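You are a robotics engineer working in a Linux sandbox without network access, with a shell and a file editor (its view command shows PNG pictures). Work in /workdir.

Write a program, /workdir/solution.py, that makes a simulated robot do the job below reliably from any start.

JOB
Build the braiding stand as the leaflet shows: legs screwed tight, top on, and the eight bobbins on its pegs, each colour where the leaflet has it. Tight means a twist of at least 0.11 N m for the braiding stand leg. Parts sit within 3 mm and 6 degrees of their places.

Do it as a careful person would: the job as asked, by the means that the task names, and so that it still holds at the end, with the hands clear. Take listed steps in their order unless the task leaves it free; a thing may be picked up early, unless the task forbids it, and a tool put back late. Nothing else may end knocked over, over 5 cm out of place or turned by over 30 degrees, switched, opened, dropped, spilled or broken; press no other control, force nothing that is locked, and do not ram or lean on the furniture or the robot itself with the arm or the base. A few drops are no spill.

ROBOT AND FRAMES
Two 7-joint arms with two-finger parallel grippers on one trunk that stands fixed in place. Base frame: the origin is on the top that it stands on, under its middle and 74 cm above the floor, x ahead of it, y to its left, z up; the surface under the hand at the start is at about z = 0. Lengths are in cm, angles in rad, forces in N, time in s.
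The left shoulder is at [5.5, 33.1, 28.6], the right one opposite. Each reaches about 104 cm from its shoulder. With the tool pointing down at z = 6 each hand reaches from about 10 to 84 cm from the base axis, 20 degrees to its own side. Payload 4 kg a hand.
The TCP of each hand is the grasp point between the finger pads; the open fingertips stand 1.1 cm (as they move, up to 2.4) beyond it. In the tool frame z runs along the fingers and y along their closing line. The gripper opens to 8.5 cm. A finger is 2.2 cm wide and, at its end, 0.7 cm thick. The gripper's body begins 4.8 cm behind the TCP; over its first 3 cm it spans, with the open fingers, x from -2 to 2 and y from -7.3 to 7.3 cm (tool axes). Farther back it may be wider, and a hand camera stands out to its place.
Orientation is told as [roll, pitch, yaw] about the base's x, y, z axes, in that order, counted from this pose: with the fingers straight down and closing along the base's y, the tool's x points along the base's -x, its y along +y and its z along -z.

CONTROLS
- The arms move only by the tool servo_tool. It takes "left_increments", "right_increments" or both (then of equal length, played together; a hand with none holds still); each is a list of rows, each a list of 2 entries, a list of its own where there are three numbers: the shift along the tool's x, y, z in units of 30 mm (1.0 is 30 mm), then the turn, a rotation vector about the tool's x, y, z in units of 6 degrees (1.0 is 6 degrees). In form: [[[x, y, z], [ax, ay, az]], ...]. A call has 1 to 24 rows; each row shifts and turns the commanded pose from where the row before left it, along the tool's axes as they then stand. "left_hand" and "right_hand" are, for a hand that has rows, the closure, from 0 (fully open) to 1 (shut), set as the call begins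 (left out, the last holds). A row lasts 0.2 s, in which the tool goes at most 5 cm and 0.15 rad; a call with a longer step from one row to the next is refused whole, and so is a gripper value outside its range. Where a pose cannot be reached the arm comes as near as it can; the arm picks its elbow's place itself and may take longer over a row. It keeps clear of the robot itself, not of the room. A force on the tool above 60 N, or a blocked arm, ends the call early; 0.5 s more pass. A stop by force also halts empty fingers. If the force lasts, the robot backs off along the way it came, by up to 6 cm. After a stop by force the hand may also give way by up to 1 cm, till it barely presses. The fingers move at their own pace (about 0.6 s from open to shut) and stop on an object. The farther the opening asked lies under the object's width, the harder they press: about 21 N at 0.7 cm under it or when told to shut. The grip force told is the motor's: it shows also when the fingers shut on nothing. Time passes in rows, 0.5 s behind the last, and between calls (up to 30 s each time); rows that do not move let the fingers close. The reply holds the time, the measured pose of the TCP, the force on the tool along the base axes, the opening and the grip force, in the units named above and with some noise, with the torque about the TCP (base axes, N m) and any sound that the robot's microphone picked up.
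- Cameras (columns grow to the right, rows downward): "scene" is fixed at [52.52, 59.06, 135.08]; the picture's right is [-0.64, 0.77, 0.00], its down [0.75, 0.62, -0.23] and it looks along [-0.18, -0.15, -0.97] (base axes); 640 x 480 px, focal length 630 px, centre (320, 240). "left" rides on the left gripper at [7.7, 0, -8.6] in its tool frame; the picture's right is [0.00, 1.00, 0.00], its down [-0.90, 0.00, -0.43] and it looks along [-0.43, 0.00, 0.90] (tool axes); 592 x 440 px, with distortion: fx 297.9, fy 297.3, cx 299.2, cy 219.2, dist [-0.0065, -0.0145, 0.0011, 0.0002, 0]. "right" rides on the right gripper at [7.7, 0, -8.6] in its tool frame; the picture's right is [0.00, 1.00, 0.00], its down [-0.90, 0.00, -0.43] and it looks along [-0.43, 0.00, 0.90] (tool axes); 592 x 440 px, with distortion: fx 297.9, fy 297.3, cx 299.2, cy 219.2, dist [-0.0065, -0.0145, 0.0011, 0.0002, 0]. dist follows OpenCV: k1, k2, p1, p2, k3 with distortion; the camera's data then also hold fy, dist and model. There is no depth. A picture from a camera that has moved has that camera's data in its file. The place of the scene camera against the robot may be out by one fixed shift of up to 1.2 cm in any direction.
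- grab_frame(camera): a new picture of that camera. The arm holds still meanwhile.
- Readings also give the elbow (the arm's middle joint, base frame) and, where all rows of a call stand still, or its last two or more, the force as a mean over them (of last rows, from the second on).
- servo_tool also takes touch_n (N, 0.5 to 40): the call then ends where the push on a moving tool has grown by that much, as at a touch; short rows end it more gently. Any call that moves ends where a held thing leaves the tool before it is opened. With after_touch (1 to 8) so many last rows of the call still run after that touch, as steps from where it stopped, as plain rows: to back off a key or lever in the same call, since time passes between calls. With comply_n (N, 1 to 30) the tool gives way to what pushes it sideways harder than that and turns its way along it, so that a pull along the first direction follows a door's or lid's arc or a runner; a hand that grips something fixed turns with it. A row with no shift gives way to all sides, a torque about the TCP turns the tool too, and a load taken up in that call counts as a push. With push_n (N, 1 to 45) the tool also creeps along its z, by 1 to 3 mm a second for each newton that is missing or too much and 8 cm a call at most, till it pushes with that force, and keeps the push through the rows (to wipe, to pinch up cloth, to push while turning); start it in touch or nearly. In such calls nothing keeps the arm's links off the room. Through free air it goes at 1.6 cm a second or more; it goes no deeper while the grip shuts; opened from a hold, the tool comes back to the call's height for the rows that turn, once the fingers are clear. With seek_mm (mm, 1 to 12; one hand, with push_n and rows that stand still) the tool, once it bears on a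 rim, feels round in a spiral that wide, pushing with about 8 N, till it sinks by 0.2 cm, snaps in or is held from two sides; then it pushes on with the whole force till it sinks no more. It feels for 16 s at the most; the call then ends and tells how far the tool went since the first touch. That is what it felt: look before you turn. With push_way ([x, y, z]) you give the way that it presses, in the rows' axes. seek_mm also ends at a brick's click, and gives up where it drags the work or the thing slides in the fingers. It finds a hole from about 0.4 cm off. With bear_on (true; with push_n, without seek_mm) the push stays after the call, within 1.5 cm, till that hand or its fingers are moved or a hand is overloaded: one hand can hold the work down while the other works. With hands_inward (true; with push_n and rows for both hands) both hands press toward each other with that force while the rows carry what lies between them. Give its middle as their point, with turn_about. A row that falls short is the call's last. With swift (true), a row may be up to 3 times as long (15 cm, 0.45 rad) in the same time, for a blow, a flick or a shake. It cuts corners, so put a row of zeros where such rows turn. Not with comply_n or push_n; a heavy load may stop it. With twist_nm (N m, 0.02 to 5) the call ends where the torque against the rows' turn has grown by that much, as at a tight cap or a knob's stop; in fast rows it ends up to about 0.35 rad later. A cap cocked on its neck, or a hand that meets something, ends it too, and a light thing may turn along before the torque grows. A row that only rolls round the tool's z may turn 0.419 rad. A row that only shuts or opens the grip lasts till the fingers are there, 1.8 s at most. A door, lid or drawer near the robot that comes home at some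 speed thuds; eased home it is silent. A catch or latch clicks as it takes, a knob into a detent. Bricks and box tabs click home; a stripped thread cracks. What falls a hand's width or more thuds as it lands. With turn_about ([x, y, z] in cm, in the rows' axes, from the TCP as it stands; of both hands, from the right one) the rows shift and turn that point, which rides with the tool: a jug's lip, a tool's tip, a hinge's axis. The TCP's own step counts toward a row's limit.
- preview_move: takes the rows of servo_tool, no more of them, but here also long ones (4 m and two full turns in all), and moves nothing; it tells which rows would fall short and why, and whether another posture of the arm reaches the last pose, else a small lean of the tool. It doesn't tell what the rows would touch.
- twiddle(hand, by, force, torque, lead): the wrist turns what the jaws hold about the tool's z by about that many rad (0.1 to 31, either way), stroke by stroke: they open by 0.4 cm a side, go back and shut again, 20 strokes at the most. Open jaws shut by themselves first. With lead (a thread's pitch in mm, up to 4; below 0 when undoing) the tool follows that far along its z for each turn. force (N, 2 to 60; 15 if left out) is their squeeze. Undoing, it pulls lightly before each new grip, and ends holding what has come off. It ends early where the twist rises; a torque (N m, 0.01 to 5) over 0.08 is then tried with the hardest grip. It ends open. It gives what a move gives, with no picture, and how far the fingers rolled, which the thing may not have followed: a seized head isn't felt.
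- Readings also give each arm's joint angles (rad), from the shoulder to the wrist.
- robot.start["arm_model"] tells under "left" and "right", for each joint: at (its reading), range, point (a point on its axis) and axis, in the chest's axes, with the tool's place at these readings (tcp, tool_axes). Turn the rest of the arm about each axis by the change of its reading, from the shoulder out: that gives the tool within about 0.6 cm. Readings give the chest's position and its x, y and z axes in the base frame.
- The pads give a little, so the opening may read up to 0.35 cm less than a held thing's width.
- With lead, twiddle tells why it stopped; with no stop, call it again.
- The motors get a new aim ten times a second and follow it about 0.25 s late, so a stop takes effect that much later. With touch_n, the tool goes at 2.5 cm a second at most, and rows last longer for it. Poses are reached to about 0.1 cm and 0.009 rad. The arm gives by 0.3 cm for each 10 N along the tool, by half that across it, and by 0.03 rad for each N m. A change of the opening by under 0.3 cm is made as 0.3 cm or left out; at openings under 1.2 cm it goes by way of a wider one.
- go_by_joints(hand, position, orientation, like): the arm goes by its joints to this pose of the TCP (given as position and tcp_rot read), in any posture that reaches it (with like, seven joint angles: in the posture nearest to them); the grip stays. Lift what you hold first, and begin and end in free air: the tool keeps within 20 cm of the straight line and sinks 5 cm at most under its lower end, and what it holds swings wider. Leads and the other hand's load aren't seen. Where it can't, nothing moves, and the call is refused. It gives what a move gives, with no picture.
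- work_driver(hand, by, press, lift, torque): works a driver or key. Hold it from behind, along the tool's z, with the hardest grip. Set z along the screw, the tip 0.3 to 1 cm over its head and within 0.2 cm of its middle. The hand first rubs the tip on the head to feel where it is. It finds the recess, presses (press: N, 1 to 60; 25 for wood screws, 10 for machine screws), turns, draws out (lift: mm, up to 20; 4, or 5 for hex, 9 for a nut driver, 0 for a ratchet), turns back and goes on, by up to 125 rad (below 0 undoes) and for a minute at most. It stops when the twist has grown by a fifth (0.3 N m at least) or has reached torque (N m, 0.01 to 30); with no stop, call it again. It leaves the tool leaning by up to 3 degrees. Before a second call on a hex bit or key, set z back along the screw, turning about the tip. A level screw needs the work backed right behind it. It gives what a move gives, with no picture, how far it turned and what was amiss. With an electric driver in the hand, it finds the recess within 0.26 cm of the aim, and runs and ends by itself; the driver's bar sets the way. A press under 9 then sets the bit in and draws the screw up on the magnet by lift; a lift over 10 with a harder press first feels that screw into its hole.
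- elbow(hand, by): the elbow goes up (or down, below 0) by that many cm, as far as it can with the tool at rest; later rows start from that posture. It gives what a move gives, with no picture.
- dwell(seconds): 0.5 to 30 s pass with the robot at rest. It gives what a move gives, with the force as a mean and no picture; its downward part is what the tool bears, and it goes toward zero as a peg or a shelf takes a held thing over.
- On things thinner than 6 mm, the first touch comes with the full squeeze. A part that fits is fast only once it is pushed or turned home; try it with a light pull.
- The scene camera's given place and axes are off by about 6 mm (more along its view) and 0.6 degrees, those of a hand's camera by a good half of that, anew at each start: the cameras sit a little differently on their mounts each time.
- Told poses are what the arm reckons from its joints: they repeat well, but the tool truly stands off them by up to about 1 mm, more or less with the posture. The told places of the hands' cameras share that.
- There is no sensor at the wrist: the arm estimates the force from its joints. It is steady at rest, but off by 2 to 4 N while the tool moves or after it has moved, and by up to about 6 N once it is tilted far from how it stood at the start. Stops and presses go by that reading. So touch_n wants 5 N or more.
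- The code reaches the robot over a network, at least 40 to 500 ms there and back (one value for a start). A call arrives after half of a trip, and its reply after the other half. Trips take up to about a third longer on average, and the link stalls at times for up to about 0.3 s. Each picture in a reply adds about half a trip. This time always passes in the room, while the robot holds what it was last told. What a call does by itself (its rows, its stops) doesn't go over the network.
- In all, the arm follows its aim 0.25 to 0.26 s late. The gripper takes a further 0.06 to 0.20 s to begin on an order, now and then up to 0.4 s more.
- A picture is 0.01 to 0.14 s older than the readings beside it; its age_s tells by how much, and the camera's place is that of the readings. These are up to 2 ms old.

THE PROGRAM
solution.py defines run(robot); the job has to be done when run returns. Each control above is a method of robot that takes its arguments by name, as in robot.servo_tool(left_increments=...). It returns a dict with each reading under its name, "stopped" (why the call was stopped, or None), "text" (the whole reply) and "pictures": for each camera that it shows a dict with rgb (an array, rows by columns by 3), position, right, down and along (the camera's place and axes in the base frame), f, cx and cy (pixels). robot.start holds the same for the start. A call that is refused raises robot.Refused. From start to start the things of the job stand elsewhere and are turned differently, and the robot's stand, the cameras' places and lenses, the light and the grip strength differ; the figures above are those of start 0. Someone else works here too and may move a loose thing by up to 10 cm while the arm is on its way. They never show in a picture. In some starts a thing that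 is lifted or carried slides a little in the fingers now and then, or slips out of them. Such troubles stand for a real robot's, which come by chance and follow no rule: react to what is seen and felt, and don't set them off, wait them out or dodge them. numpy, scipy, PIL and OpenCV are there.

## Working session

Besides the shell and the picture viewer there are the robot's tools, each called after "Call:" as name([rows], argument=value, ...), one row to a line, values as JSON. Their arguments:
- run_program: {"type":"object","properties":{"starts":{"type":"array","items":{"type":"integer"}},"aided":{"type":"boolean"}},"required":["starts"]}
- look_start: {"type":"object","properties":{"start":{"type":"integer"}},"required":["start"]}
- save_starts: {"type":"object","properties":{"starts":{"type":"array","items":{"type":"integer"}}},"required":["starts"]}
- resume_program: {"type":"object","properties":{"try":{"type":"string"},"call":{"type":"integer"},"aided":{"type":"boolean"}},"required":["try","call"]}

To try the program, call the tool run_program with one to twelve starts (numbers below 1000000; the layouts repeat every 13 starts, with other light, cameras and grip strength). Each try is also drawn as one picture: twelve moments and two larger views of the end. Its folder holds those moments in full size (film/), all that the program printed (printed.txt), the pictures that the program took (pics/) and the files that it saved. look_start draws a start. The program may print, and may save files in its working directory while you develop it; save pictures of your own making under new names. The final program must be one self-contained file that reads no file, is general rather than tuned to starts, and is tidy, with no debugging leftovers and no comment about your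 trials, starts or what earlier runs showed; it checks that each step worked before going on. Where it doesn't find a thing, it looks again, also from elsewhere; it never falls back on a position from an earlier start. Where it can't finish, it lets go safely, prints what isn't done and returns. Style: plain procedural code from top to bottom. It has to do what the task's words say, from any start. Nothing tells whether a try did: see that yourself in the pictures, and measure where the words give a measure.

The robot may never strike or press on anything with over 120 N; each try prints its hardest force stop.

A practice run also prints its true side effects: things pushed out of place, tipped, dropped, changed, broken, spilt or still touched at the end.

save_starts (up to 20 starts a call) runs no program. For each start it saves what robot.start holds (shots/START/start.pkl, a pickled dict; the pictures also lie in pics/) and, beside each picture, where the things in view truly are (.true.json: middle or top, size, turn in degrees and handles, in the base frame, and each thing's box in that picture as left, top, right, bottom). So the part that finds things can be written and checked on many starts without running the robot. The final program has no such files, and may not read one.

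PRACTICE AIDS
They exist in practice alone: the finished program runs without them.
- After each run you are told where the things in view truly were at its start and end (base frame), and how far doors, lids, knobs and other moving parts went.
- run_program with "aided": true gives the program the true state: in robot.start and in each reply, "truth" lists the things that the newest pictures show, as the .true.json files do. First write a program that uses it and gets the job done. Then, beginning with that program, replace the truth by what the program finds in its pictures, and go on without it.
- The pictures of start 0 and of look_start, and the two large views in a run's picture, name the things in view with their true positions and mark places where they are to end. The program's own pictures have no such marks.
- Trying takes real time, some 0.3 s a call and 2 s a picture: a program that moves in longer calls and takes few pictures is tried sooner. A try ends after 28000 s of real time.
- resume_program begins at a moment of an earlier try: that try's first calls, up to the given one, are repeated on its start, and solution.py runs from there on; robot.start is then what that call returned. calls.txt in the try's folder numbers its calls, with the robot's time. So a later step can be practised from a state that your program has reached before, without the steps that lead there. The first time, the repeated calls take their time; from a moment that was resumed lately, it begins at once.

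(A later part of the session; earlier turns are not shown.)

View /workdir/v/a.png

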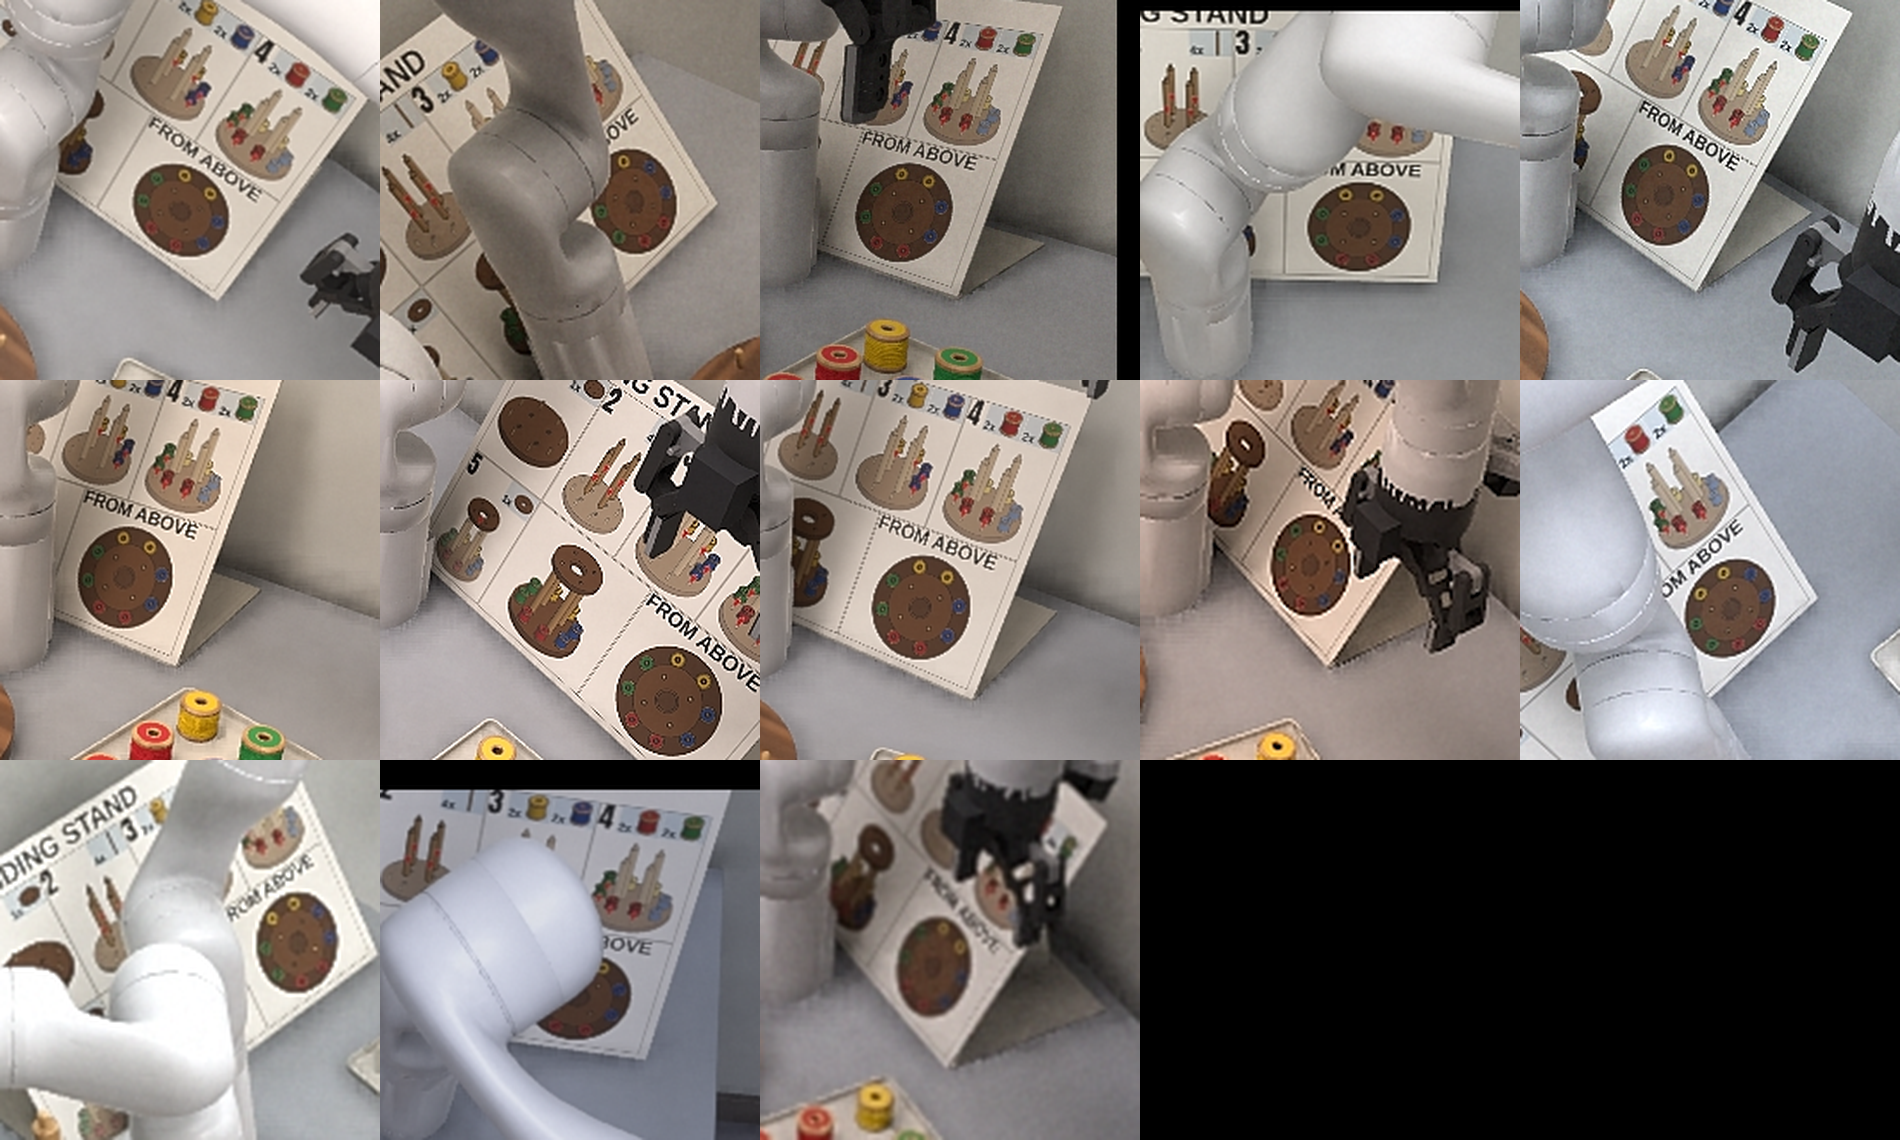

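```bash
cd /workdir; cat > solution.py <<'EOF'
import numpy as np, time, os, pickle
from scipy.spatial.transform import Rotation as Rot
R0=np.diag([-1.,1,-1])
def Rm(rpy): return Rot.from_euler('xyz',rpy).as_matrix()@R0
def run(robot):
    print(os.getcwd(), robot.start.keys())
    st={'r':robot.start}
    log=[]
    def move(p,rpy,via=None):
        r=st['r']; p0=np.array(r['left_position']); Ra=Rm(r['left_tcp_rot']); Rb=Rm(rpy); p=np.array(p,float)
        rv=Rot.from_matrix(Ra.T@Rb).as_rotvec()
        n=max(1,int(np.ceil(max(np.linalg.norm(p-p0)/3,np.linalg.norm(rv)/0.14))))
        rows=[];R=Ra
        for i in range(n):
            rows.append([list(R.T@(p-p0)/n/3),list(rv/n/np.radians(6))]); R=R@Rot.from_rotvec(rv/n).as_matrix()
        for i in range(0,n,24):
            t=time.time()
            r=robot.servo_tool(left_increments=rows[i:i+24]); st['r']=r
            print('move',p,rpy,'real',round(time.time()-t,2),list(r.get('pictures',{}).keys()),r['stopped']); print(r['text'])
    def look(name):
        t=time.time()
        r=robot.grab_frame(camera='left'); print(name,'real',round(time.time()-t,2)); log.append((name,r))
    print(robot.preview_move(left_increments=[[[1,0,0],[0,0,0]]]))
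    move([22,62,30],[0,0,-1.5]); look('a')
    move([24,60,14],[0,0,-2.2]); look('tray')
    move([26,45,28],[0,0,-2.8]); look('b')
    move([30,38,12],[0,0,3.14]); look('foot')
    move([30,38,8],[0,0,3.14]); look('foot2')
    move([30,30,28],[0,0,2.8]); look('c')
    move([18,14,28],[0,0,2.3]); look('rack')
    move([30,14,26],[0,0,2.6]); look('d')
    move([31,11,8],[0,0,2.6]); look('top')
    move([33,14,12],[0,-0.9,3.14]); look('legs side')
    move([33,14,28],[0,0,3.14])
    move([28,50,28],[0,0,3.14])
    move([20,54,22],[0,-0.6,3.3]); look('leaflet')
    pickle.dump(log,open('log.pkl','wb'))
EOF
python3 -c "
import numpy as np
from scipy.spatial.transform import Rotation as Rot
R0=np.diag([-1.,1,-1])
print(Rot.from_euler('xyz',[0,-0.9,3.14]).as_matrix()@R0)"
```

```text
[[ 6.21609180e-01 -1.59265292e-03 -7.83325916e-01]
 [-9.90008929e-04 -9.99998732e-01  1.24756789e-03]
 [-7.83326910e-01  1.08420217e-19 -6.21609968e-01]]
```

Call:
run_program(starts=[0], aided=true)

```text
start 0: the program ran to its end; ended at 29 s after 25 calls; force stops 0; side effects: none; picture: runs/003_start0/film.png
truly, at the start (base frame, cm): braiding stand foot middle [24.5, 38.0, 2.3], turned 90.0 degrees; braiding stand top middle [30.7, 10.9, 0.8], turned 98.0 degrees; braiding bobbin middle [16.7, 64.6, 2.1], turned 102.0 degrees; braiding bobbin middle [31.0, 61.1, 2.1], turned 142.0 degrees; braiding bobbin middle [23.1, 66.1, 2.1], turned -178.0 degrees; braiding bobbin middle [11.6, 56.8, 2.1], turned -138.0 degrees; braiding bobbin middle [29.5, 67.5, 2.1], turned -98.0 degrees; braiding bobbin middle [10.2, 63.2, 2.1], turned -58.0 degrees; braiding bobbin middle [18.1, 58.2, 2.1], turned -18.0 degrees; braiding bobbin middle [24.5, 59.6, 2.1], turned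 22.0 degrees; braiding stand leg middle [13.9, 15.0, 11.1], turned 111.0 degrees; braiding stand leg middle [7.9, 12.7, 11.1], turned 111.0 degrees; braiding stand leg middle [11.5, 21.0, 11.1], turned 111.0 degrees; braiding stand leg middle [5.6, 18.7, 11.1], turned 111.0 degrees; bobbin tray middle [20.6, 62.1, 0.7], turned 102.0 degrees; swift knob middle [23.0, -25.5, 1.0], turned 90.0 degrees
truly, at the end (base frame, cm): braiding stand foot middle [24.5, 38.0, 2.3], turned 90.0 degrees; braiding stand top middle [30.7, 10.9, 0.8], turned 98.0 degrees; braiding bobbin middle [16.7, 64.6, 2.1], turned 102.0 degrees; braiding bobbin middle [31.0, 61.1, 2.1], turned 142.0 degrees; braiding bobbin middle [23.1, 66.1, 2.1], turned -178.0 degrees; braiding bobbin middle [11.6, 56.8, 2.1], turned -138.0 degrees; braiding bobbin middle [29.5, 67.5, 2.1], turned -98.0 degrees; braiding bobbin middle [10.2, 63.2, 2.1], turned -58.0 degrees; braiding bobbin middle [18.1, 58.2, 2.1], turned -18.0 degrees; braiding stand leg middle [13.9, 15.0, 11.1], turned 111.0 degrees; braiding stand leg middle [7.9, 12.7, 11.1], turned 111.0 degrees; braiding stand leg middle [11.5, 21.0, 11.1], turned 111.0 degrees; braiding stand leg middle [5.6, 18.7, 11.1], turned 111.0 degrees; bobbin tray middle [20.6, 62.1, 0.7], turned 102.0 degrees; braiding stand leaflet middle [-11.6, 34.4, 13.3], turned 91.0 degrees; stand leg rack middle [9.7, 16.9, 2.2], turned 111.0 degrees
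0.0, 1.0, 0.0], [0.0, 0.0, 1.0]]
legs side real 1.25
move [33. 14. 28.] [0, 0, 3.14] real 1.91 [] None
t: 23.4
left_position: [32.88, 14.04, 27.98]
left_tcp_rot: [0.004, 0.002, -3.138]
left_contact_force: [-0.9, -0.8, 3.8]
left_torque: [0.25, -0.12, -0.16]
left_opening: 8.51
left_gripper_force: 0.1
left_joint angles: [-1.433, -0.48, -1.504, 1.836, -0.494, 1.365, 0.044]
left_elbow: [2.08, 13.31, 65.6]
right_position: [37.61, 0.67, 33.44]
right_tcp_rot: [0.0, 0.0, 0.0]
right_contact_force: [-0.5, -0.1, -1.0]
right_torque: [0.08, -0.1, -0.03]
right_opening: 8.51
right_gripper_force: 0.1
right_joint angles: [0.831, 0.363, 0.026, 1.321, -0.009, 1.457, 2.335]
right_elbow: [16.51, -22.31, 67.9]
left joints allow a turn about the tool's z of: [3.491, -3.84]
chest position: [-0.0, 0.01, 28.59]
chest axes: [[1.0, 0.0, 0.0], [0.0, 1.0, 0.0], [0.0, 0.0, 1.0]]
move [28. 50. 28.] [0, 0, 3.14] real 3.11 [] None
t: 26.8
left_position: [28.17, 50.11, 28.12]
left_tcp_rot: [0.002, -0.005, -3.14]
left_contact_force: [-1.5, -2.3, 1.9]
left_torque: [0.44, -0.09, -0.08]
left_opening: 8.51
left_gripper_force: 0.1
left_joint angles: [-1.414, -0.01, -0.735, 1.955, -0.005, 1.197, 0.679]
left_elbow: [5.19, 32.29, 70.71]
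right_position: [37.61, 0.68, 33.45]
right_tcp_rot: [0.0, 0.0, 0.0]
right_contact_force: [-0.3, 0.0, -0.9]
right_torque: [0.06, -0.08, -0.04]
right_opening: 8.51
right_gripper_force: 0.0
right_joint angles: [0.831, 0.363, 0.026, 1.321, -0.009, 1.459, 2.335]
right_elbow: [16.51, -22.31, 67.9]
left joints allow a turn about the tool's z of: [2.269, -3.665]
chest position: [-0.0, 0.01, 28.59]
chest axes: [[1.0, 0.0, 0.0], [0.0, 1.0, 0.0], [0.0, 0.0, 1.0]]
move [20. 54. 22.] [0, -0.6, 3.3] real 2.43 [] None
t: 28.4
left_position: [19.96, 54.07, 22.01]
left_tcp_rot: [-0.005, -0.593, -2.982]
left_contact_force: [0.0, -1.8, 2.6]
left_torque: [0.27, -0.18, -0.04]
left_opening: 8.51
left_gripper_force: 0.1
left_joint angles: [-1.15, 0.457, -0.684, 1.887, 0.44, 1.51, 0.11]
left_elbow: [12.8, 49.9, 66.5]
right_position: [37.61, 0.66, 33.45]
right_tcp_rot: [0.0, 0.0, 0.0]
right_contact_force: [-0.3, -0.1, -0.9]
right_torque: [0.08, -0.09, -0.03]
right_opening: 8.51
right_gripper_force: 0.1
right_joint angles: [0.831, 0.363, 0.026, 1.321, -0.009, 1.457, 2.335]
right_elbow: [16.51, -22.31, 67.9]
left joints allow a turn about the tool's z of: [3.665, -3.491]
chest position: [-0.0, 0.01, 28.59]
chest axes: [[1.0, -0.0001, 0.0], [0.0001, 1.0, 0.0], [0.0, 0.0, 1.0]]
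leaflet real 1.09
```

```bash
cd /workdir; ls runs/003_start0 runs/003_start0/*/; head -c 1800 runs/003_start0/printed.txt; grep -E "^move|joint angles|left_position|left_tcp|allow" runs/003_start0/printed.txt | grep -v right_ | cut -c1-120; head -5 runs/003_start0/calls.txt | cut -c1-300
```

```text
runs/003_start0:
calls.txt
film
film.png
log.pkl
pics
printed.txt
solution.py

runs/003_start0/film/:
00_0s.png
01_5s.png
02_5s.png
03_11s.png
04_11s.png
05_16s.png
06_16s.png
07_21s.png
08_21s.png
09_27s.png
10_27s.png
11_29s.png

runs/003_start0/pics/:
000_left.json
000_left.png
000_right.json
000_right.png
000_scene.json
000_scene.png
003_left.json
003_left.png
006_left.json
006_left.png
008_left.json
008_left.png
010_left.json
010_left.png
013_left.json
013_left.png
015_left.json
015_left.png
017_left.json
017_left.png
020_left.json
020_left.png
022_left.json
022_left.png
025_left.json
025_left.png
030_left.json
030_left.png
/workdir/runs/003_start0 dict_keys(['stopped', 'text', 't', 'left_position', 'left_tcp_rot', 'left_contact_force', 'left_torque', 'left_opening', 'left_gripper_force', 'left_joint angles', 'left_elbow', 'right_position', 'right_tcp_rot', 'right_contact_force', 'right_torque', 'right_opening', 'right_gripper_force', 'right_joint angles', 'right_elbow', 'chest position', 'chest axes', 'truth', 'pictures', 'arm_model'])
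{'stopped': None, 'text': 'every row is in reach', 'every row is in reach': '', 'truth': [{'name': 'braiding stand foot', 'centre': [24.5, 38.0, 2.3], 'size': [23.6, 23.6, 4.6], 'yaw': 90.0, 'tilt': 0, 'foot_top_z': [0.0, 4.6]}, {'name': 'braiding stand top', 'centre': [30.7, 10.9, 0.8], 'size': [15.6, 15.6, 1.6], 'yaw': 98.0, 'tilt': 0, 'foot_top_z': [0.0, 1.6]}, {'name': 'braiding bobbin', 'centre': [16.7, 64.6, 2.1], 'size': [3.6, 3.6, 3.4], 'yaw': 102.0, 'tilt': 0, 'foot_top_z': [0.4, 3.8]}, {'name': 'braiding bobbin', 'centre': [31.0, 61.1, 2.1], 'size': [3.6, 3.6, 3.4], 'yaw': 142.0, 'tilt': 0, 'foot_top_z': [0.4, 3.8]}, {'name': 'braiding bobbin', 'centre': [23.1, 66.1, 2.1], 'size': [3.6, 3.6, 3.4], 'yaw': -178.0, 'tilt': 0, 'foot_top_z': [0.4, 3.8]}, {'name': 'braiding bobbin', 'centre': [11.6, 56.8, 2.1], 'size': [3.6, 3.6, 3.4], 'yaw': -138.0, 'tilt': 0, 'foot_top_z': [0.4, 3.8]}, {'name': 'braiding bobbin', 'centre': [29.5, 67.5, 2.1], 'size': [3.6, 3.6, 3.4], 'yaw': -98.0, 'tilt': 0, 'foot_top_z': [0.4, 3.8]}, {'name': 'braiding bobbin', 'centre': [10.2, 63.2, 2.1], 'size': [3.6, 3.6, 3.4], 'yaw': -58.0, 'tilt': 0, 'foot_top_z': [0.4, 3.8]}, {'name': 'braiding bobbin', 'centre': [18.1, 58.2, 2.1], 'size': [3.6, 3.6, 3.4], 'yaw': -18.0, 'tilt': 0, 'foot_top_z': [0.4, 3.8]}, {'name': 'braiding bobbin', 'centre': [24.5, 59.6, 2.1], 'size': [3.6, 3move [22. 62. 30.] [0, 0, -1.5] real 2.31 [] None
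left_position: [22.03, 62.01, 29.98]
left_tcp_rot: [0.002, 0.003, -1.503]
left_joint angles: [-1.197, 0.077, -0.138, 1.805, 0.012, 1.255, -0.583]
left joints allow a turn about the tool's z of: [3.665, -2.443]
move [24. 60. 14.] [0, 0, -2.2] real 2.19 [] None
left_position: [23.98, 59.88, 14.07]
left_tcp_rot: [0.004, 0.0, -2.197]
left_joint angles: [-1.206, 0.305, -0.269, 2.14, 0.117, 0.712, -0.086]
left joints allow a turn about the tool's z of: [4.538, -4.538]
move [26. 45. 28.] [0, 0, -2.8] real 2.09 [] None
left_position: [25.97, 44.99, 27.96]
left_tcp_rot: [-0.004, -0.003, -2.8]
left_joint angles: [-1.068, -0.148, -0.445, 2.07, -0.063, 1.208, 0.309]
left joints allow a turn about the tool's z of: [2.793, -4.887]
move [30. 38. 12.] [0, 0, 3.14] real 2.04 [] None
left_position: [30.07, 37.99, 12.02]
left_tcp_rot: [0.003, -0.007, 3.137]
left_joint angles: [-0.764, 0.267, -0.653, 2.375, 0.29, 0.579, -0.112]
left joints allow a turn about the tool's z of: [4.712, -4.538]
move [30. 38.  8.] [0, 0, 3.14] real 0.85 [] None
left_position: [30.0, 37.99, 7.95]
left_tcp_rot: [0.0, 0.0, 3.14]
left_joint angles: [-0.606, 0.38, -0.494, 2.445, 0.471, 0.396, -0.297]
left joints allow a turn about the tool's z of: [4.363, -4.538]
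move [30. 30. 28.] [0, 0, 2.8] real 2.57 [] None
left_position: [29.84, 30.01, 28.12]
left_tcp_rot: [-0.005, 0.01, 2.798]
left_joint angles: [-0.833, -0.182, -0.782, 2.053, -0.136, 1.21, 0.45]
left joints allow a turn about the tool's z of: [2.793, -4.363]
move [18. 14. 28.] [0, 0, 2.3] real 2.19 [] None
left_position: [18.04, 13.95, 28.04]
left_tcp_rot: [0.002, -0.005, 2.302]
left_joint angles: [-0.538, -0.456, -0.995, 2.07, -0.386, 1.354, 0.524]
left joints allow a turn about the tool's z of: [3.142, -1.222]
move [30. 14. 26.] [0, 0, 2.6] real 1.57 [] None
left_position: [30.05, 14.04, 26.01]
left_tcp_rot: [0.0, -0.002, 2.6]
left_joint angles: [-1.311, -0.346, -1.588, 1.937, -0.37, 1.223, 0.396]
left joints allow a turn about the tool's z of: [2.967, -4.363]
move [31. 11.  8.] [0, 0, 2.6] real 2.2 [] None
left_position: [31.03, 10.95, 8.0]
left_tcp_rot: [0.002, 0.002, 2.6]
left_joint angles: [-1.74, -0.679, -2.072, 2.171, -0.866, 0.812, 0.777]
left joints allow a turn about the tool's z of: [2.967, -4.189]
move [33. 14. 12.] [0, -0.9, 3.14] real 1.37 [] None
left_position: [31.09, 11.02, 8.18]
left_tcp_rot: [0.009, -0.024, 2.613]
left_joint angles: [-1.765, -0.681, -2.086, 2.147, -0.833, 0.843, 0.742]
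left joints allow a turn about the tool's z of: [2.967, -0.698]
move [33. 14. 28.] [0, 0, 3.14] real 1.91 [] None
left_position: [32.88, 14.04, 27.98]
left_tcp_rot: [0.004, 0.002, -3.138]
left_joint angles: [-1.433, -0.48, -1.504, 1.836, -0.494, 1.365, 0.044]
left joints allow a turn about the tool's z of: [3.491, -3.84]
move [28. 50. 28.] [0, 0, 3.14] real 3.11 [] None
left_position: [28.17, 50.11, 28.12]
left_tcp_rot: [0.002, -0.005, -3.14]
left_joint angles: [-1.414, -0.01, -0.735, 1.955, -0.005, 1.197, 0.679]
left joints allow a turn about the tool's z of: [2.269, -3.665]
move [20. 54. 22.] [0, -0.6, 3.3] real 2.43 [] None
left_position: [19.96, 54.07, 22.01]
left_tcp_rot: [-0.005, -0.593, -2.982]
left_joint angles: [-1.15, 0.457, -0.684, 1.887, 0.44, 1.51, 0.11]
left joints allow a turn about the tool's z of: [3.665, -3.491]
1 0.1 s preview_move
2 3.0 s servo_tool
3 3.1 s grab_frame
4 5.2 s servo_tool
5 5.3 s grab_frame
```

View /workdir/runs/003_start0/film.png

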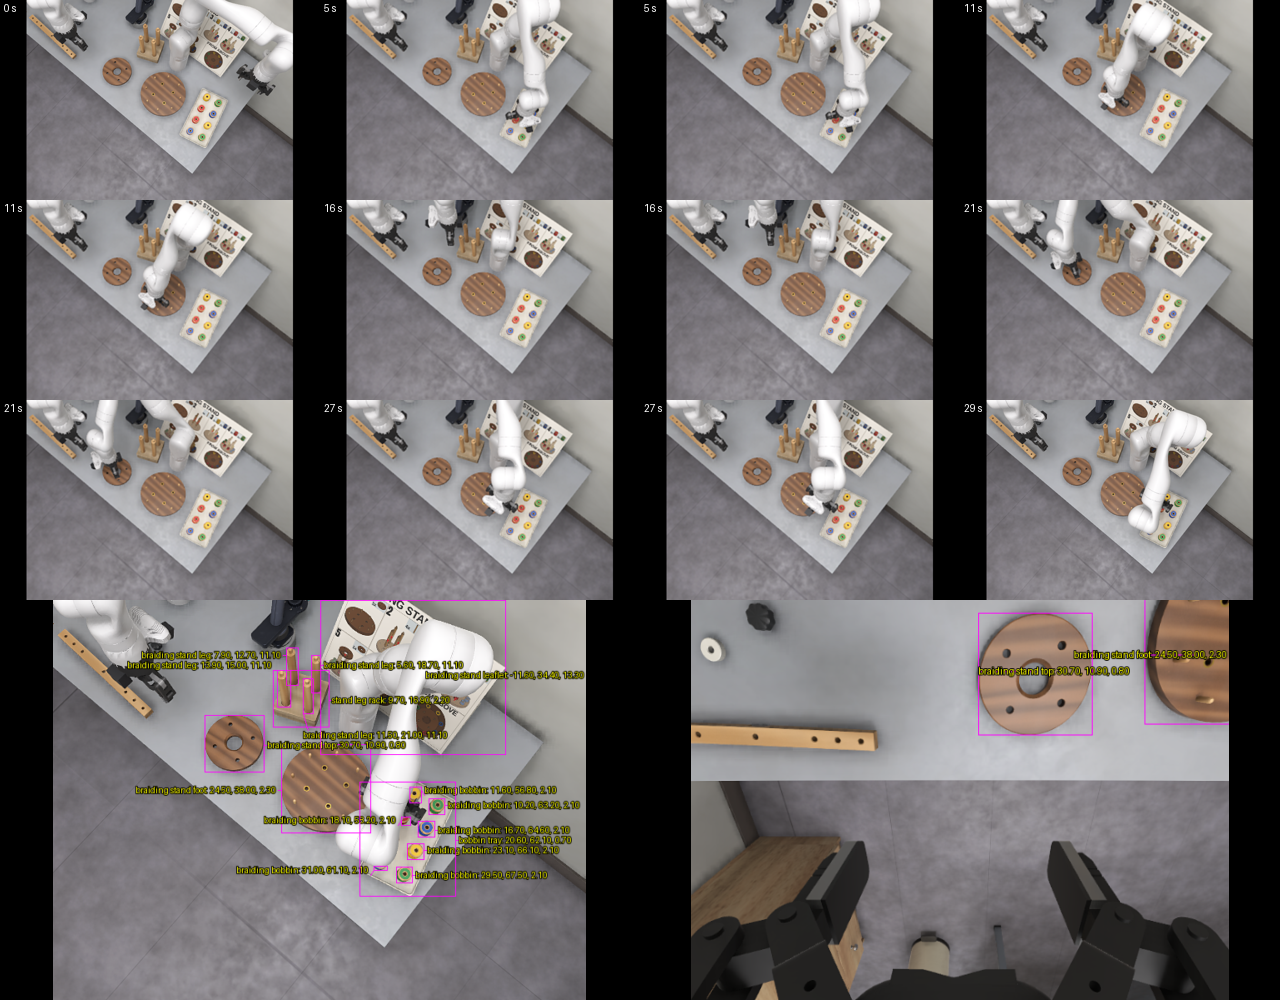

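```bash
cd /workdir; grep -A22 "^move \[33. 14. 12" runs/003_start0/printed.txt | cut -c1-300 | grep -v -E "^(left_|right_|chest)"; python3 -c "
import pickle
from PIL import Image
log=dict(pickle.load(open('runs/003_start0/log.pkl','rb')))
im=Image.new('RGB',(592*3,880))
for i,k in enumerate(['tray','foot2','rack','top','leaflet','d']):
    im.paste(Image.fromarray(log[k]['pictures']['left']['rgb']),((i%3)*592,(i//3)*440))
im.save('v/a.png')
print([t for t in log['leaflet']['truth'] if 'leaflet' in t['name']],[t for t in log['rack']['truth'] if 'rack' in t['name']], log['rack'].keys())
"
```

```text
move [33. 14. 12.] [0, -0.9, 3.14] real 1.37 [] None
t: 21.1
left hand out of reach, approached as far as the arm can: row 1 (row 1: the arm would meet the other arm; short by 0.5 cm and 0.105 rad)
left joints allow a turn about the tool's z of: [2.967, -0.698]
legs side real 1.25
[{'name': 'braiding stand leaflet', 'centre': [-11.6, 34.4, 13.3], 'size': [42.0, 19.3, 26.5], 'yaw': 91.0, 'tilt': 0, 'foot_top_z': [0.0, 26.5]}] [{'name': 'stand leg rack', 'centre': [9.7, 16.9, 2.2], 'size': [12.0, 12.0, 4.4], 'yaw': 111.0, 'tilt': 0, 'foot_top_z': [0.0, 4.4]}] dict_keys(['stopped', 'text', 'taken', 'truth', 'pictures'])
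```

View /workdir/v/a.png

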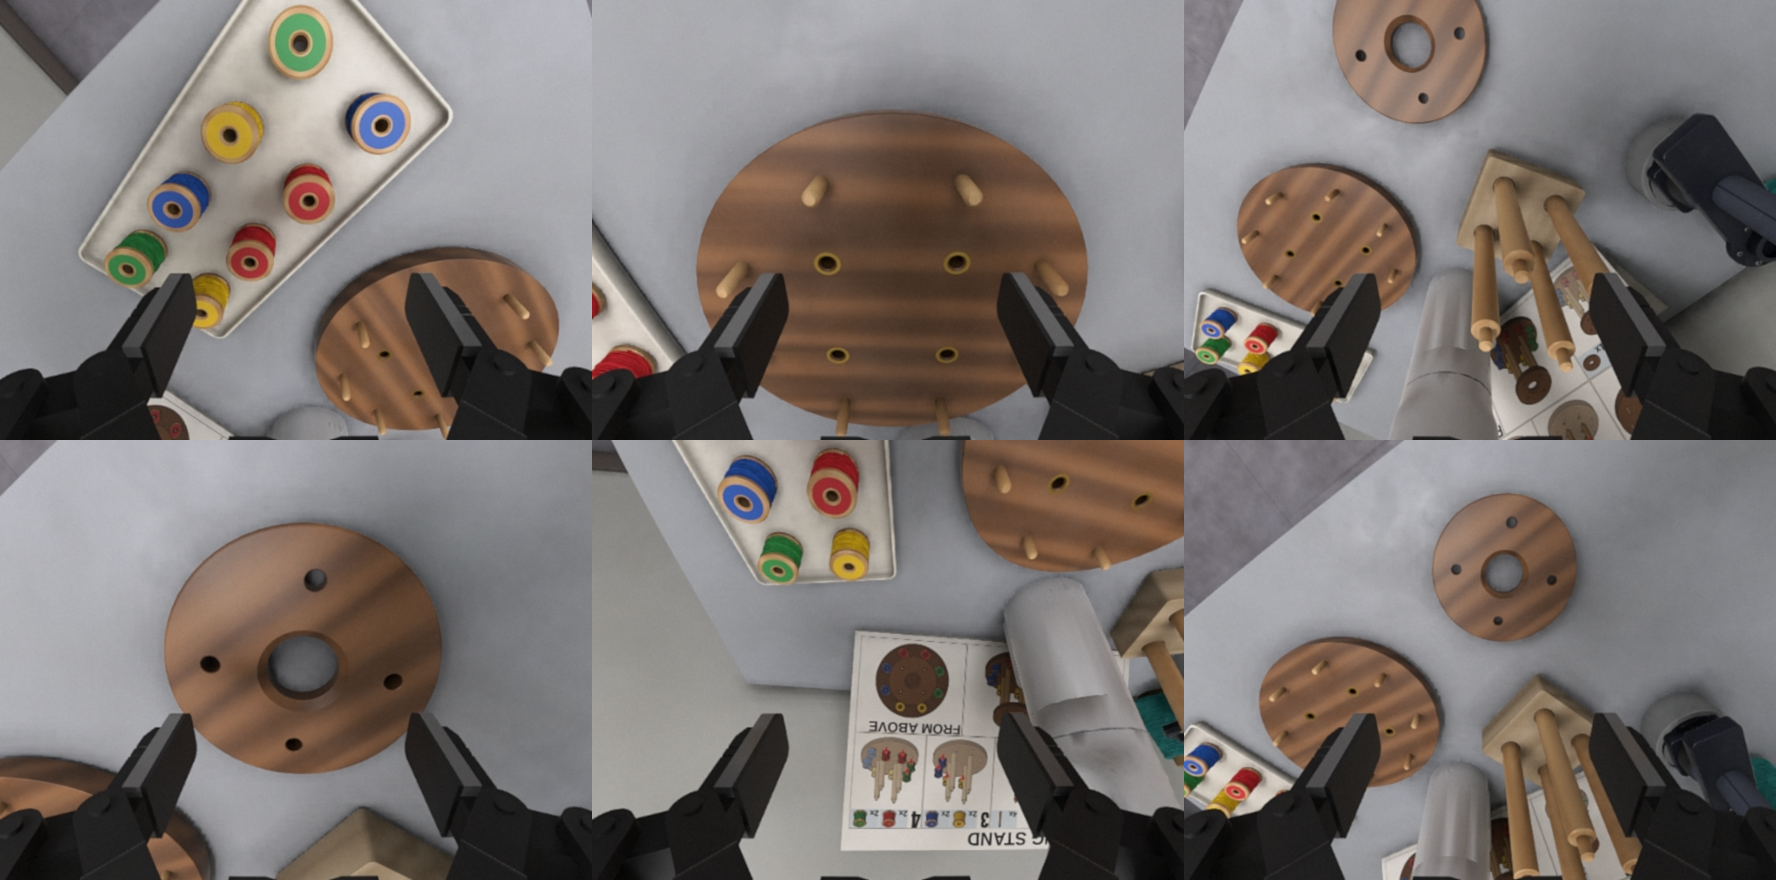

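```bash
cd /workdir; mkdir -p dev; cat > dev/cv.py <<'EOF'
import numpy as np, cv2, pickle, json
from PIL import Image
def project(c,P):
    P=np.asarray(P,float); d=P-np.asarray(c['position'])
    z=d@np.asarray(c['along']); x=d@np.asarray(c['right'])/z; y=d@np.asarray(c['down'])/z
    k1,k2,p1,p2,k3=c.get('dist',np.zeros(5)); r2=x*x+y*y; g=1+k1*r2+k2*r2**2+k3*r2**3
    xd=x*g+2*p1*x*y+p2*(r2+2*x*x); yd=y*g+p1*(r2+2*y*y)+2*p2*x*y
    return np.stack([c['f']*xd+c['cx'],c.get('fy',c['f'])*yd+c['cy']],-1)
def ortho(c,cen,z,half,res):
    g=np.arange(-half,half,res); X,Y=np.meshgrid(cen[0]+g,cen[1]+g,indexing='ij')
    uv=project(c,np.stack([X,Y,np.full_like(X,z)],-1)).astype(np.float32)
    return cv2.remap(c['rgb'],uv[...,0],uv[...,1],cv2.INTER_CUBIC)
def grid(im,half,res,step=1):
    im=im.copy()
    for v in np.arange(-int(half),half,step):
        k=int(round((v+half)/res)); 
        im[k,::4]=(0,255,255); im[::4,k]=(0,255,255)
    return im
def tile(ims,cols,path):
    h=max(i.shape[0] for i in ims); w=max(i.shape[1] for i in ims)
    rows=(len(ims)+cols-1)//cols
    out=np.zeros((h*rows,w*cols,3),np.uint8)
    for k,i in enumerate(ims):
        if i.ndim==2: i=np.dstack([i]*3)
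        out[(k//cols)*h:(k//cols)*h+i.shape[0],(k%cols)*w:(k%cols)*w+i.shape[1]]=i
    Image.fromarray(out).save(path)
def zoom(im,box,s):
    return cv2.resize(im[box[1]:box[3],box[0]:box[2]],None,fx=s,fy=s,interpolation=cv2.INTER_CUBIC)
EOF
python3 -c "
import sys; sys.path.insert(0,'dev')
from cv import *
log={k:v['pictures']['left'] for k,v in pickle.load(open('runs/003_start0/log.pkl','rb'))}
tile([grid(ortho(log['foot2'],(24.5,38),2.0,13,0.04),13,0.04),grid(ortho(log['top'],(30.7,10.9),1.6,8.5,0.026),8.5,0.026),grid(ortho(log['tray'],(29.5,67.5),3.8,3,0.01),3,0.01,0.5),zoom(log['rack']['rgb'],(260,140,440,380),2.7),zoom(log['foot2']['rgb'],(190,160,270,290),5),zoom(log['top']['rgb'],(240,110,420,320),3)],3,'v/a.png')
"
```

```text
(no output)
```

View /workdir/v/a.png

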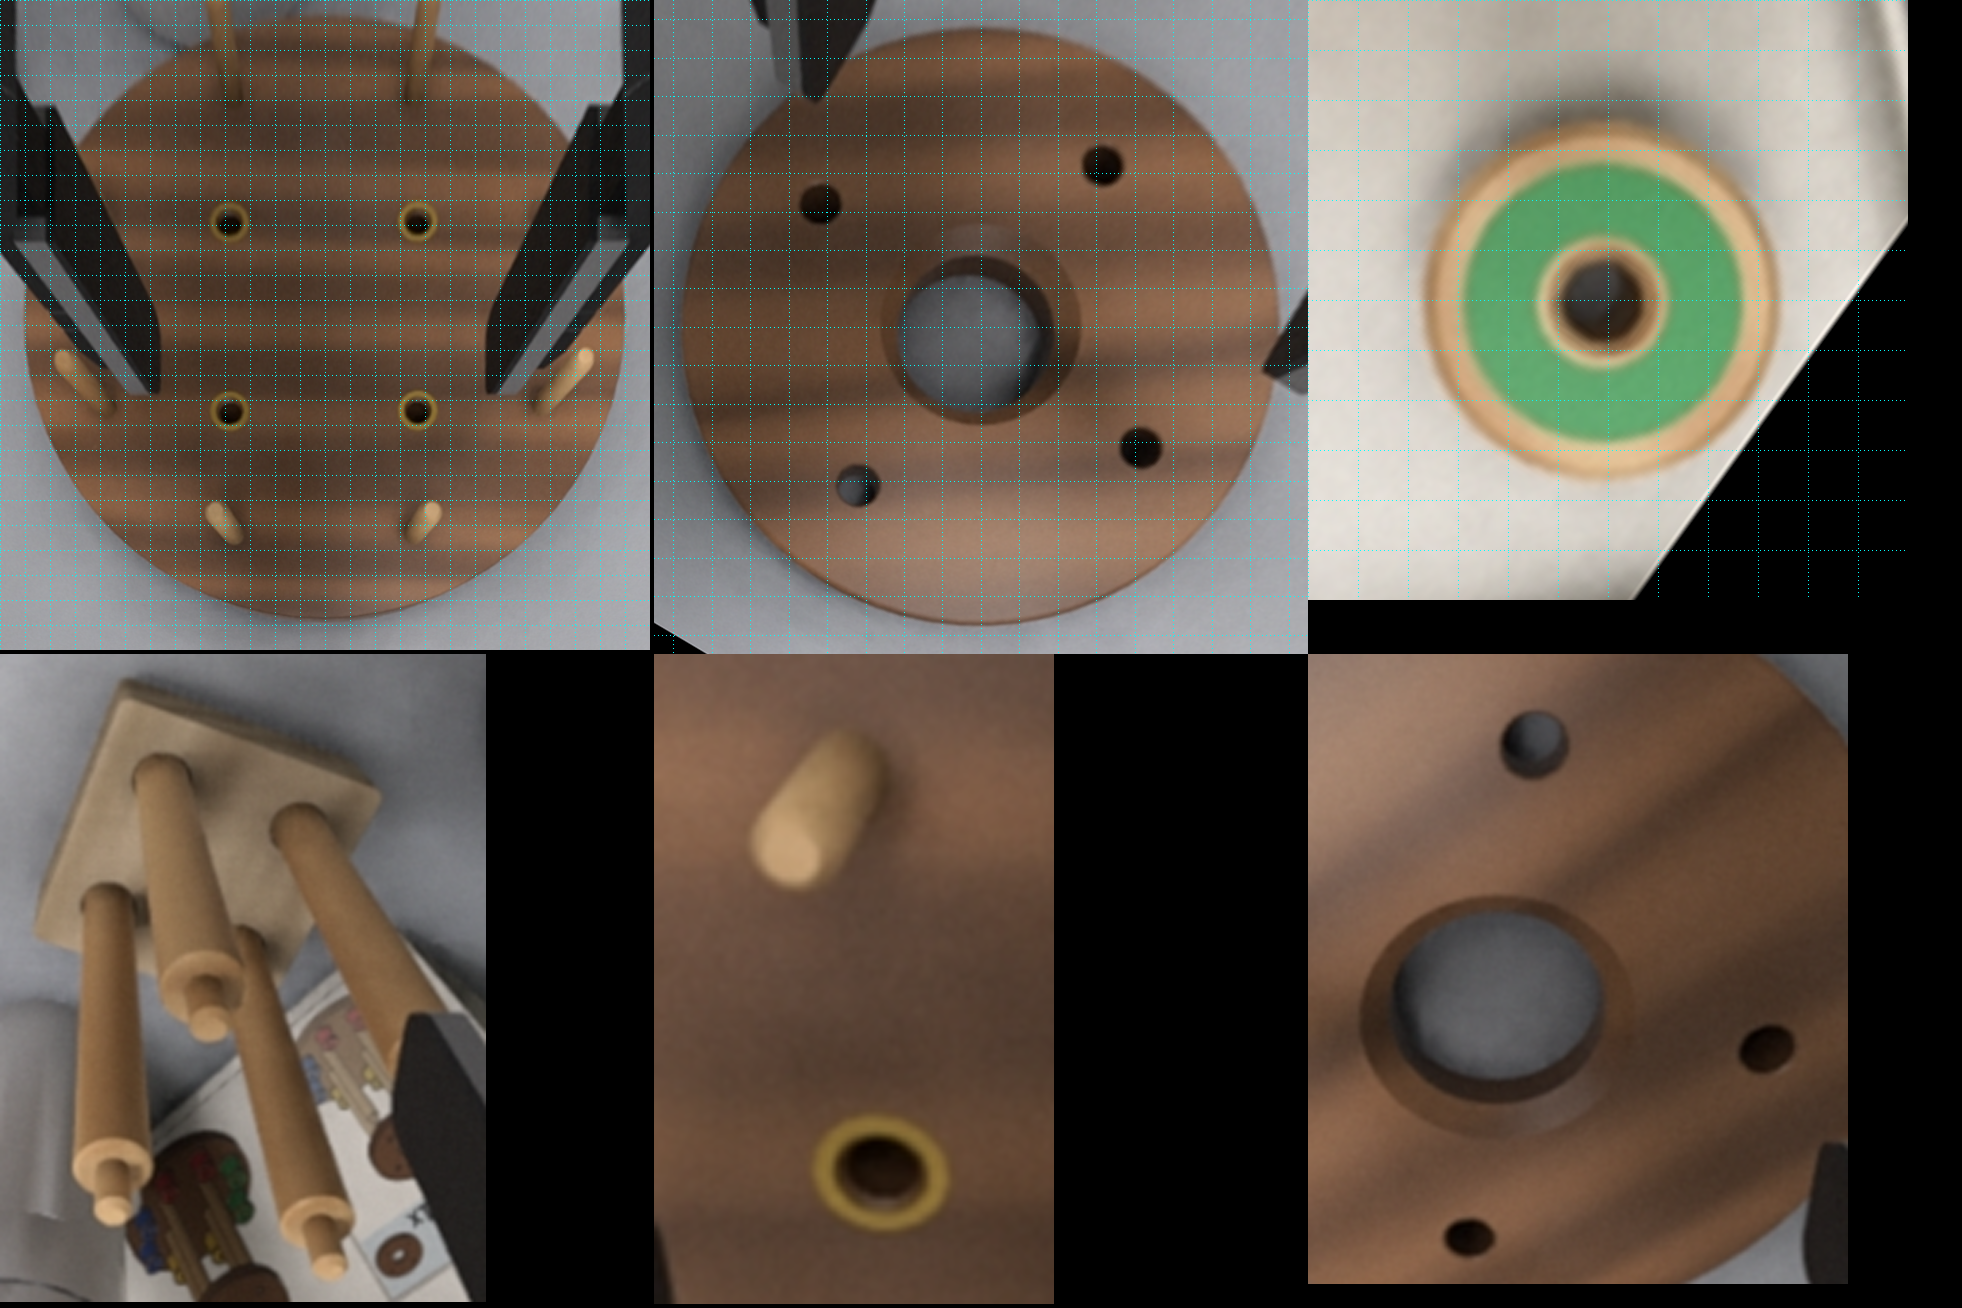

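```bash
cd /workdir; cat > dev/kin.py <<'EOF'
import numpy as np
from scipy.spatial.transform import Rotation as Rot
R0=np.diag([-1.,1,-1])
def Rm(rpy): return Rot.from_euler('xyz',rpy).as_matrix()@R0
def rpy_of(R): return Rot.from_matrix(R@R0).as_euler('xyz')
def tool_R(az,tilt):
    """camera (tool +x) toward azimuth az when upright; tilt>0 leans the wrist toward the camera side"""
    return Rot.from_euler('z',az).as_matrix()@Rot.from_euler('y',tilt).as_matrix()@np.diag([1.,-1,-1])
def rodr(a,t):
    K=np.array([[0,-a[2],a[1]],[a[2],0,-a[0]],[-a[1],a[0],0]])
    return np.eye(3)+np.sin(t)[...,None,None]*K+(1-np.cos(t))[...,None,None]*(K@K)
def arm(start,hand):
    m=start['arm_model'][hand]; c=np.array(start['chest position'])
    ax=np.array(m['axis']); ax/=np.linalg.norm(ax,axis=1)[:,None]
    return dict(at=np.array(m['at']),lim=np.array(m['range']),pt=np.array(m['point'])+c,ax=ax,tcp=np.array(m['tcp'])+c,R=Rot.from_matrix(np.array(m['tool_axes']).T).as_matrix())
def fk(A,q):
    q=np.atleast_2d(q); n=len(q); R=np.tile(np.eye(3),(n,1,1)); t=np.zeros((n,3)); P=[];Z=[]
    for i in range(7):
        P.append(R@A['pt'][i]+t); Z.append(R@A['ax'][i])
        R=R@rodr(A['ax'][i],q[:,i]-A['at'][i]); t=P[-1]-R@A['pt'][i]
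    return R@A['tcp']+t,R@A['R'],np.stack(P,1),np.stack(Z,1)
def ik(A,p,R,q0,it=60,pull=None):
    q=np.atleast_2d(q0).astype(float).copy()
    for k in range(it):
        pp,RR,P,Z=fk(A,q)
        e=np.concatenate([(p-pp)/20,Rot.from_matrix(R@RR.transpose(0,2,1)).as_rotvec()],1)
        J=np.concatenate([np.cross(Z,pp[:,None]-P)/20,Z],2).transpose(0,2,1)
        Ji=J.transpose(0,2,1)@np.linalg.inv(J@J.transpose(0,2,1)+1e-3*np.eye(6))
        dq=(Ji@e[...,None])[...,0]
        if pull is not None and k<it-10:
            g=0.2*(pull-q); dq+=g-(Ji@(J@g[...,None]))[...,0]
        dq*=np.minimum(1,0.3/np.abs(dq).max(1,keepdims=True).clip(1e-9))
        q=np.clip(q+dq,A['lim'][:,0]+0.02,A['lim'][:,1]-0.02)
    return q,np.linalg.norm(e,axis=1)
EOF
cat > solution.py <<'EOF'
import sys; sys.path.insert(0,'/workdir/dev')
import numpy as np, time, os, pickle
from kin import *
def run(robot):
    A={h:arm(robot.start,h) for h in('left','right')}
    st={'r':robot.start}; log=[]
    def go(h,p,R,pull=None):
        q0=np.array(st['r'][h+'_joint angles'])
        q,e=ik(A[h],np.array(p,float),R,q0 if pull is None else np.array(pull),pull=None if pull is None else np.array(pull))
        t=time.time(); t0=st['r']['t']
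        try: r=robot.go_by_joints(hand=h,position=list(p),orientation=list(rpy_of(R)),like=list(q[0]))
        except robot.Refused as ex: print('refused',ex); return
        st['r']=r
        print('go',h,p,np.round(rpy_of(R),3),np.round(q[0],3),e,'real',round(time.time()-t,1),'sim',round(r['t']-t0,1)); print('   ',r[h+'_position'],r[h+'_tcp_rot'],r[h+'_joint angles'],[l for l in r['text'].split('\n') if not l.startswith(('left_','right_','chest','t:'))])
    def look(name,cam):
        r=robot.grab_frame(camera=cam); log.append((name,r,st['r']))
    go('right',[40,-15,42],tool_R(np.pi,0))
    go('left',[35,50,32],tool_R(1.0,0),[-0.6,0.2,0,1.7,0,1.2,0])
    go('left',[40,35,30],tool_R(0,0),[0,0.2,0,1.7,0,1.2,0])
    go('right',[40,0,36],tool_R(-np.pi/2,1.57-0.44))
    look('side','right')
    st['r']=robot.servo_tool(left_increments=[[[0,0,0],[0,0,0]]]*3,left_hand=0.45); print(st['r']['text'])
    look('side45','right'); look('own45','left')
    go('left',[40,35,30],tool_R(np.pi/2,0),[0,0.2,0,1.7,0,1.2,-1.57])
    look('back45','right')
    for c in [0,0.2,0.3,0.5,0.55,0.6,0.7,0.75,0.8,0.9,1.0]:
        st['r']=robot.servo_tool(left_increments=[[[0,0,0],[0,0,0]]]*3,left_hand=c); print(c,st['r']['left_opening'],st['r']['left_gripper_force'])
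        if c in(0,0.6,0.75,1.0): look('back%.2f'%c,'right'); look('own%.2f'%c,'left')
    pickle.dump(log,open('log.pkl','wb'))
EOF
```

```text
(no output)
```

Call:
run_program(starts=[0])

```text
start 0: the program ran to its end; ended at 43 s after 29 calls; force stops 0; side effects: none; picture: runs/004_start0/film.png
truly, at the start (base frame, cm): braiding stand foot middle [24.5, 38.0, 2.3], turned 90.0 degrees; braiding stand top middle [30.7, 10.9, 0.8], turned 98.0 degrees; braiding bobbin middle [16.7, 64.6, 2.1], turned 102.0 degrees; braiding bobbin middle [31.0, 61.1, 2.1], turned 142.0 degrees; braiding bobbin middle [23.1, 66.1, 2.1], turned -178.0 degrees; braiding bobbin middle [11.6, 56.8, 2.1], turned -138.0 degrees; braiding bobbin middle [29.5, 67.5, 2.1], turned -98.0 degrees; braiding bobbin middle [10.2, 63.2, 2.1], turned -58.0 degrees; braiding bobbin middle [18.1, 58.2, 2.1], turned -18.0 degrees; braiding bobbin middle [24.5, 59.6, 2.1], turned 22.0 degrees; braiding stand leg middle [13.9, 15.0, 11.1], turned 111.0 degrees; braiding stand leg middle [7.9, 12.7, 11.1], turned 111.0 degrees; braiding stand leg middle [11.5, 21.0, 11.1], turned 111.0 degrees; braiding stand leg middle [5.6, 18.7, 11.1], turned 111.0 degrees; bobbin tray middle [20.6, 62.1, 0.7], turned 102.0 degrees; swift knob middle [23.0, -25.5, 1.0], turned 90.0 degrees
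truly, at the end (base frame, cm): braiding stand foot middle [24.5, 38.0, 2.3], turned 90.0 degrees; braiding stand top middle [30.7, 10.9, 0.8], turned 98.0 degrees; braiding bobbin middle [16.7, 64.6, 2.1], turned 102.0 degrees; braiding bobbin middle [31.0, 61.1, 2.1], turned 142.0 degrees; braiding bobbin middle [23.1, 66.1, 2.1], turned -178.0 degrees; braiding bobbin middle [11.6, 56.8, 2.1], turned -138.0 degrees; braiding bobbin middle [29.5, 67.5, 2.1], turned -98.0 degrees; braiding bobbin middle [10.2, 63.2, 2.1], turned -58.0 degrees; braiding bobbin middle [18.1, 58.2, 2.1], turned -18.0 degrees; braiding bobbin middle [24.5, 59.6, 2.1], turned 22.0 degrees; braiding stand leg middle [13.9, 15.0, 11.1], turned 111.0 degrees; braiding stand leg middle [7.9, 12.7, 11.1], turned 111.0 degrees; braiding stand leg middle [11.5, 21.0, 11.1], turned 111.0 degrees; braiding stand leg middle [5.6, 18.7, 11.1], turned 111.0 degrees; bobbin tray middle [20.6, 62.1, 0.7], turned 102.0 degrees; stand leg rack middle [9.7, 16.9, 2.2], turned 111.0 degrees
go right [40, -15, 42] [ 0.  0. -0.] [ 0.566  0.169  0.105  1.31  -0.018  1.663  2.677] [1.04249839e-15] real 1.5 sim 2.0
    [40.0, -15.04, 42.02] [0.0, 0.0, -0.002] [0.546, 0.169, 0.082, 1.309, -0.014, 1.663, 2.674] []
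go left [35, 50, 32] [ 0.     0.    -2.142] [-5.450e-01  7.400e-02 -1.200e-02  1.741e+00  1.000e-03  1.326e+00
 -4.670e-01] [2.54855311e-15] real 2.9 sim 4.0
    [35.0, 50.04, 31.98] [-0.004, 0.001, -2.14] [-0.618, 0.077, -0.094, 1.738, 0.012, 1.325, -0.482] []
go left [40, 35, 30] [0.    0.    3.142] [-0.041  0.097  0.024  1.782 -0.002  1.263  0.066] [1.00972677e-15] real 2.5 sim 2.4
    [39.99, 34.95, 30.07] [-0.004, 0.0, -3.14] [-0.075, 0.098, -0.019, 1.778, 0.005, 1.265, 0.054] []
go right [40, 0, 36] [-0.    -1.13   1.571] [ 0.404  0.252  0.332  2.071 -1.394  1.283  3.034] [2.37640298] real 8.3 sim 9.2
    [39.97, -0.01, 35.98] [-0.01, -1.129, 1.58] [2.314, -0.979, 1.386, 2.053, -2.911, -0.443, 0.831] []
t: 19.5
left_position: [40.01, 35.0, 30.02]
left_tcp_rot: [-0.002, 0.0, -3.138]
left_contact_force: [-2.4, -0.4, 1.2]
left_mean force: [-2.39, -0.45, 1.22]
left_torque: [-0.05, -0.32, -0.02]
left_opening: 4.72
left_gripper_force: 0.0
left_joint angles: [-0.077, 0.098, -0.017, 1.78, 0.003, 1.264, 0.054]
left_elbow: [10.11, 33.89, 70.5]
right_position: [39.99, -0.01, 36.0]
right_tcp_rot: [-0.012, -1.129, 1.581]
right_contact_force: [-0.8, -3.2, 0.7]
right_mean force: [-0.79, -3.26, 0.7]
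right_torque: [-0.04, 0.13, -0.22]
right_opening: 8.51
right_gripper_force: 0.1
right_joint angles: [2.316, -0.979, 1.386, 2.053, -2.911, -0.443, 0.831]
right_elbow: [30.22, -57.72, 52.62]
left joints allow a turn about the tool's z of: [2.967, -3.142]
chest position: [-0.0, 0.01, 28.59]
chest axes: [[1.0, 0.0, 0.0], [0.0, 1.0, 0.0], [0.0, 0.0, 1.0]]
go left [40, 35, 30] [ 0.     0.    -1.571] [-0.041  0.097  0.024  1.782 -0.002  1.263 -1.506] [8.07319132e-16] real 4.6 sim 5.8
    [39.96, 34.97, 29.96] [0.003, 0.0, -1.571] [0.019, 0.093, 0.091, 1.787, -0.01, 1.258, -1.496] []
0 8.51 0.1
0.2 6.85 0.1
0.3 5.92 0.0
0.5 4.24 0.1
0.55 3.84 0.1
0.6 3.44 0.0
0.7 2.53 0.2
0.75 2.11 0.1
0.8 1.73 0.1
0.9 0.83 0.1
1.0 0.0 15.3
```

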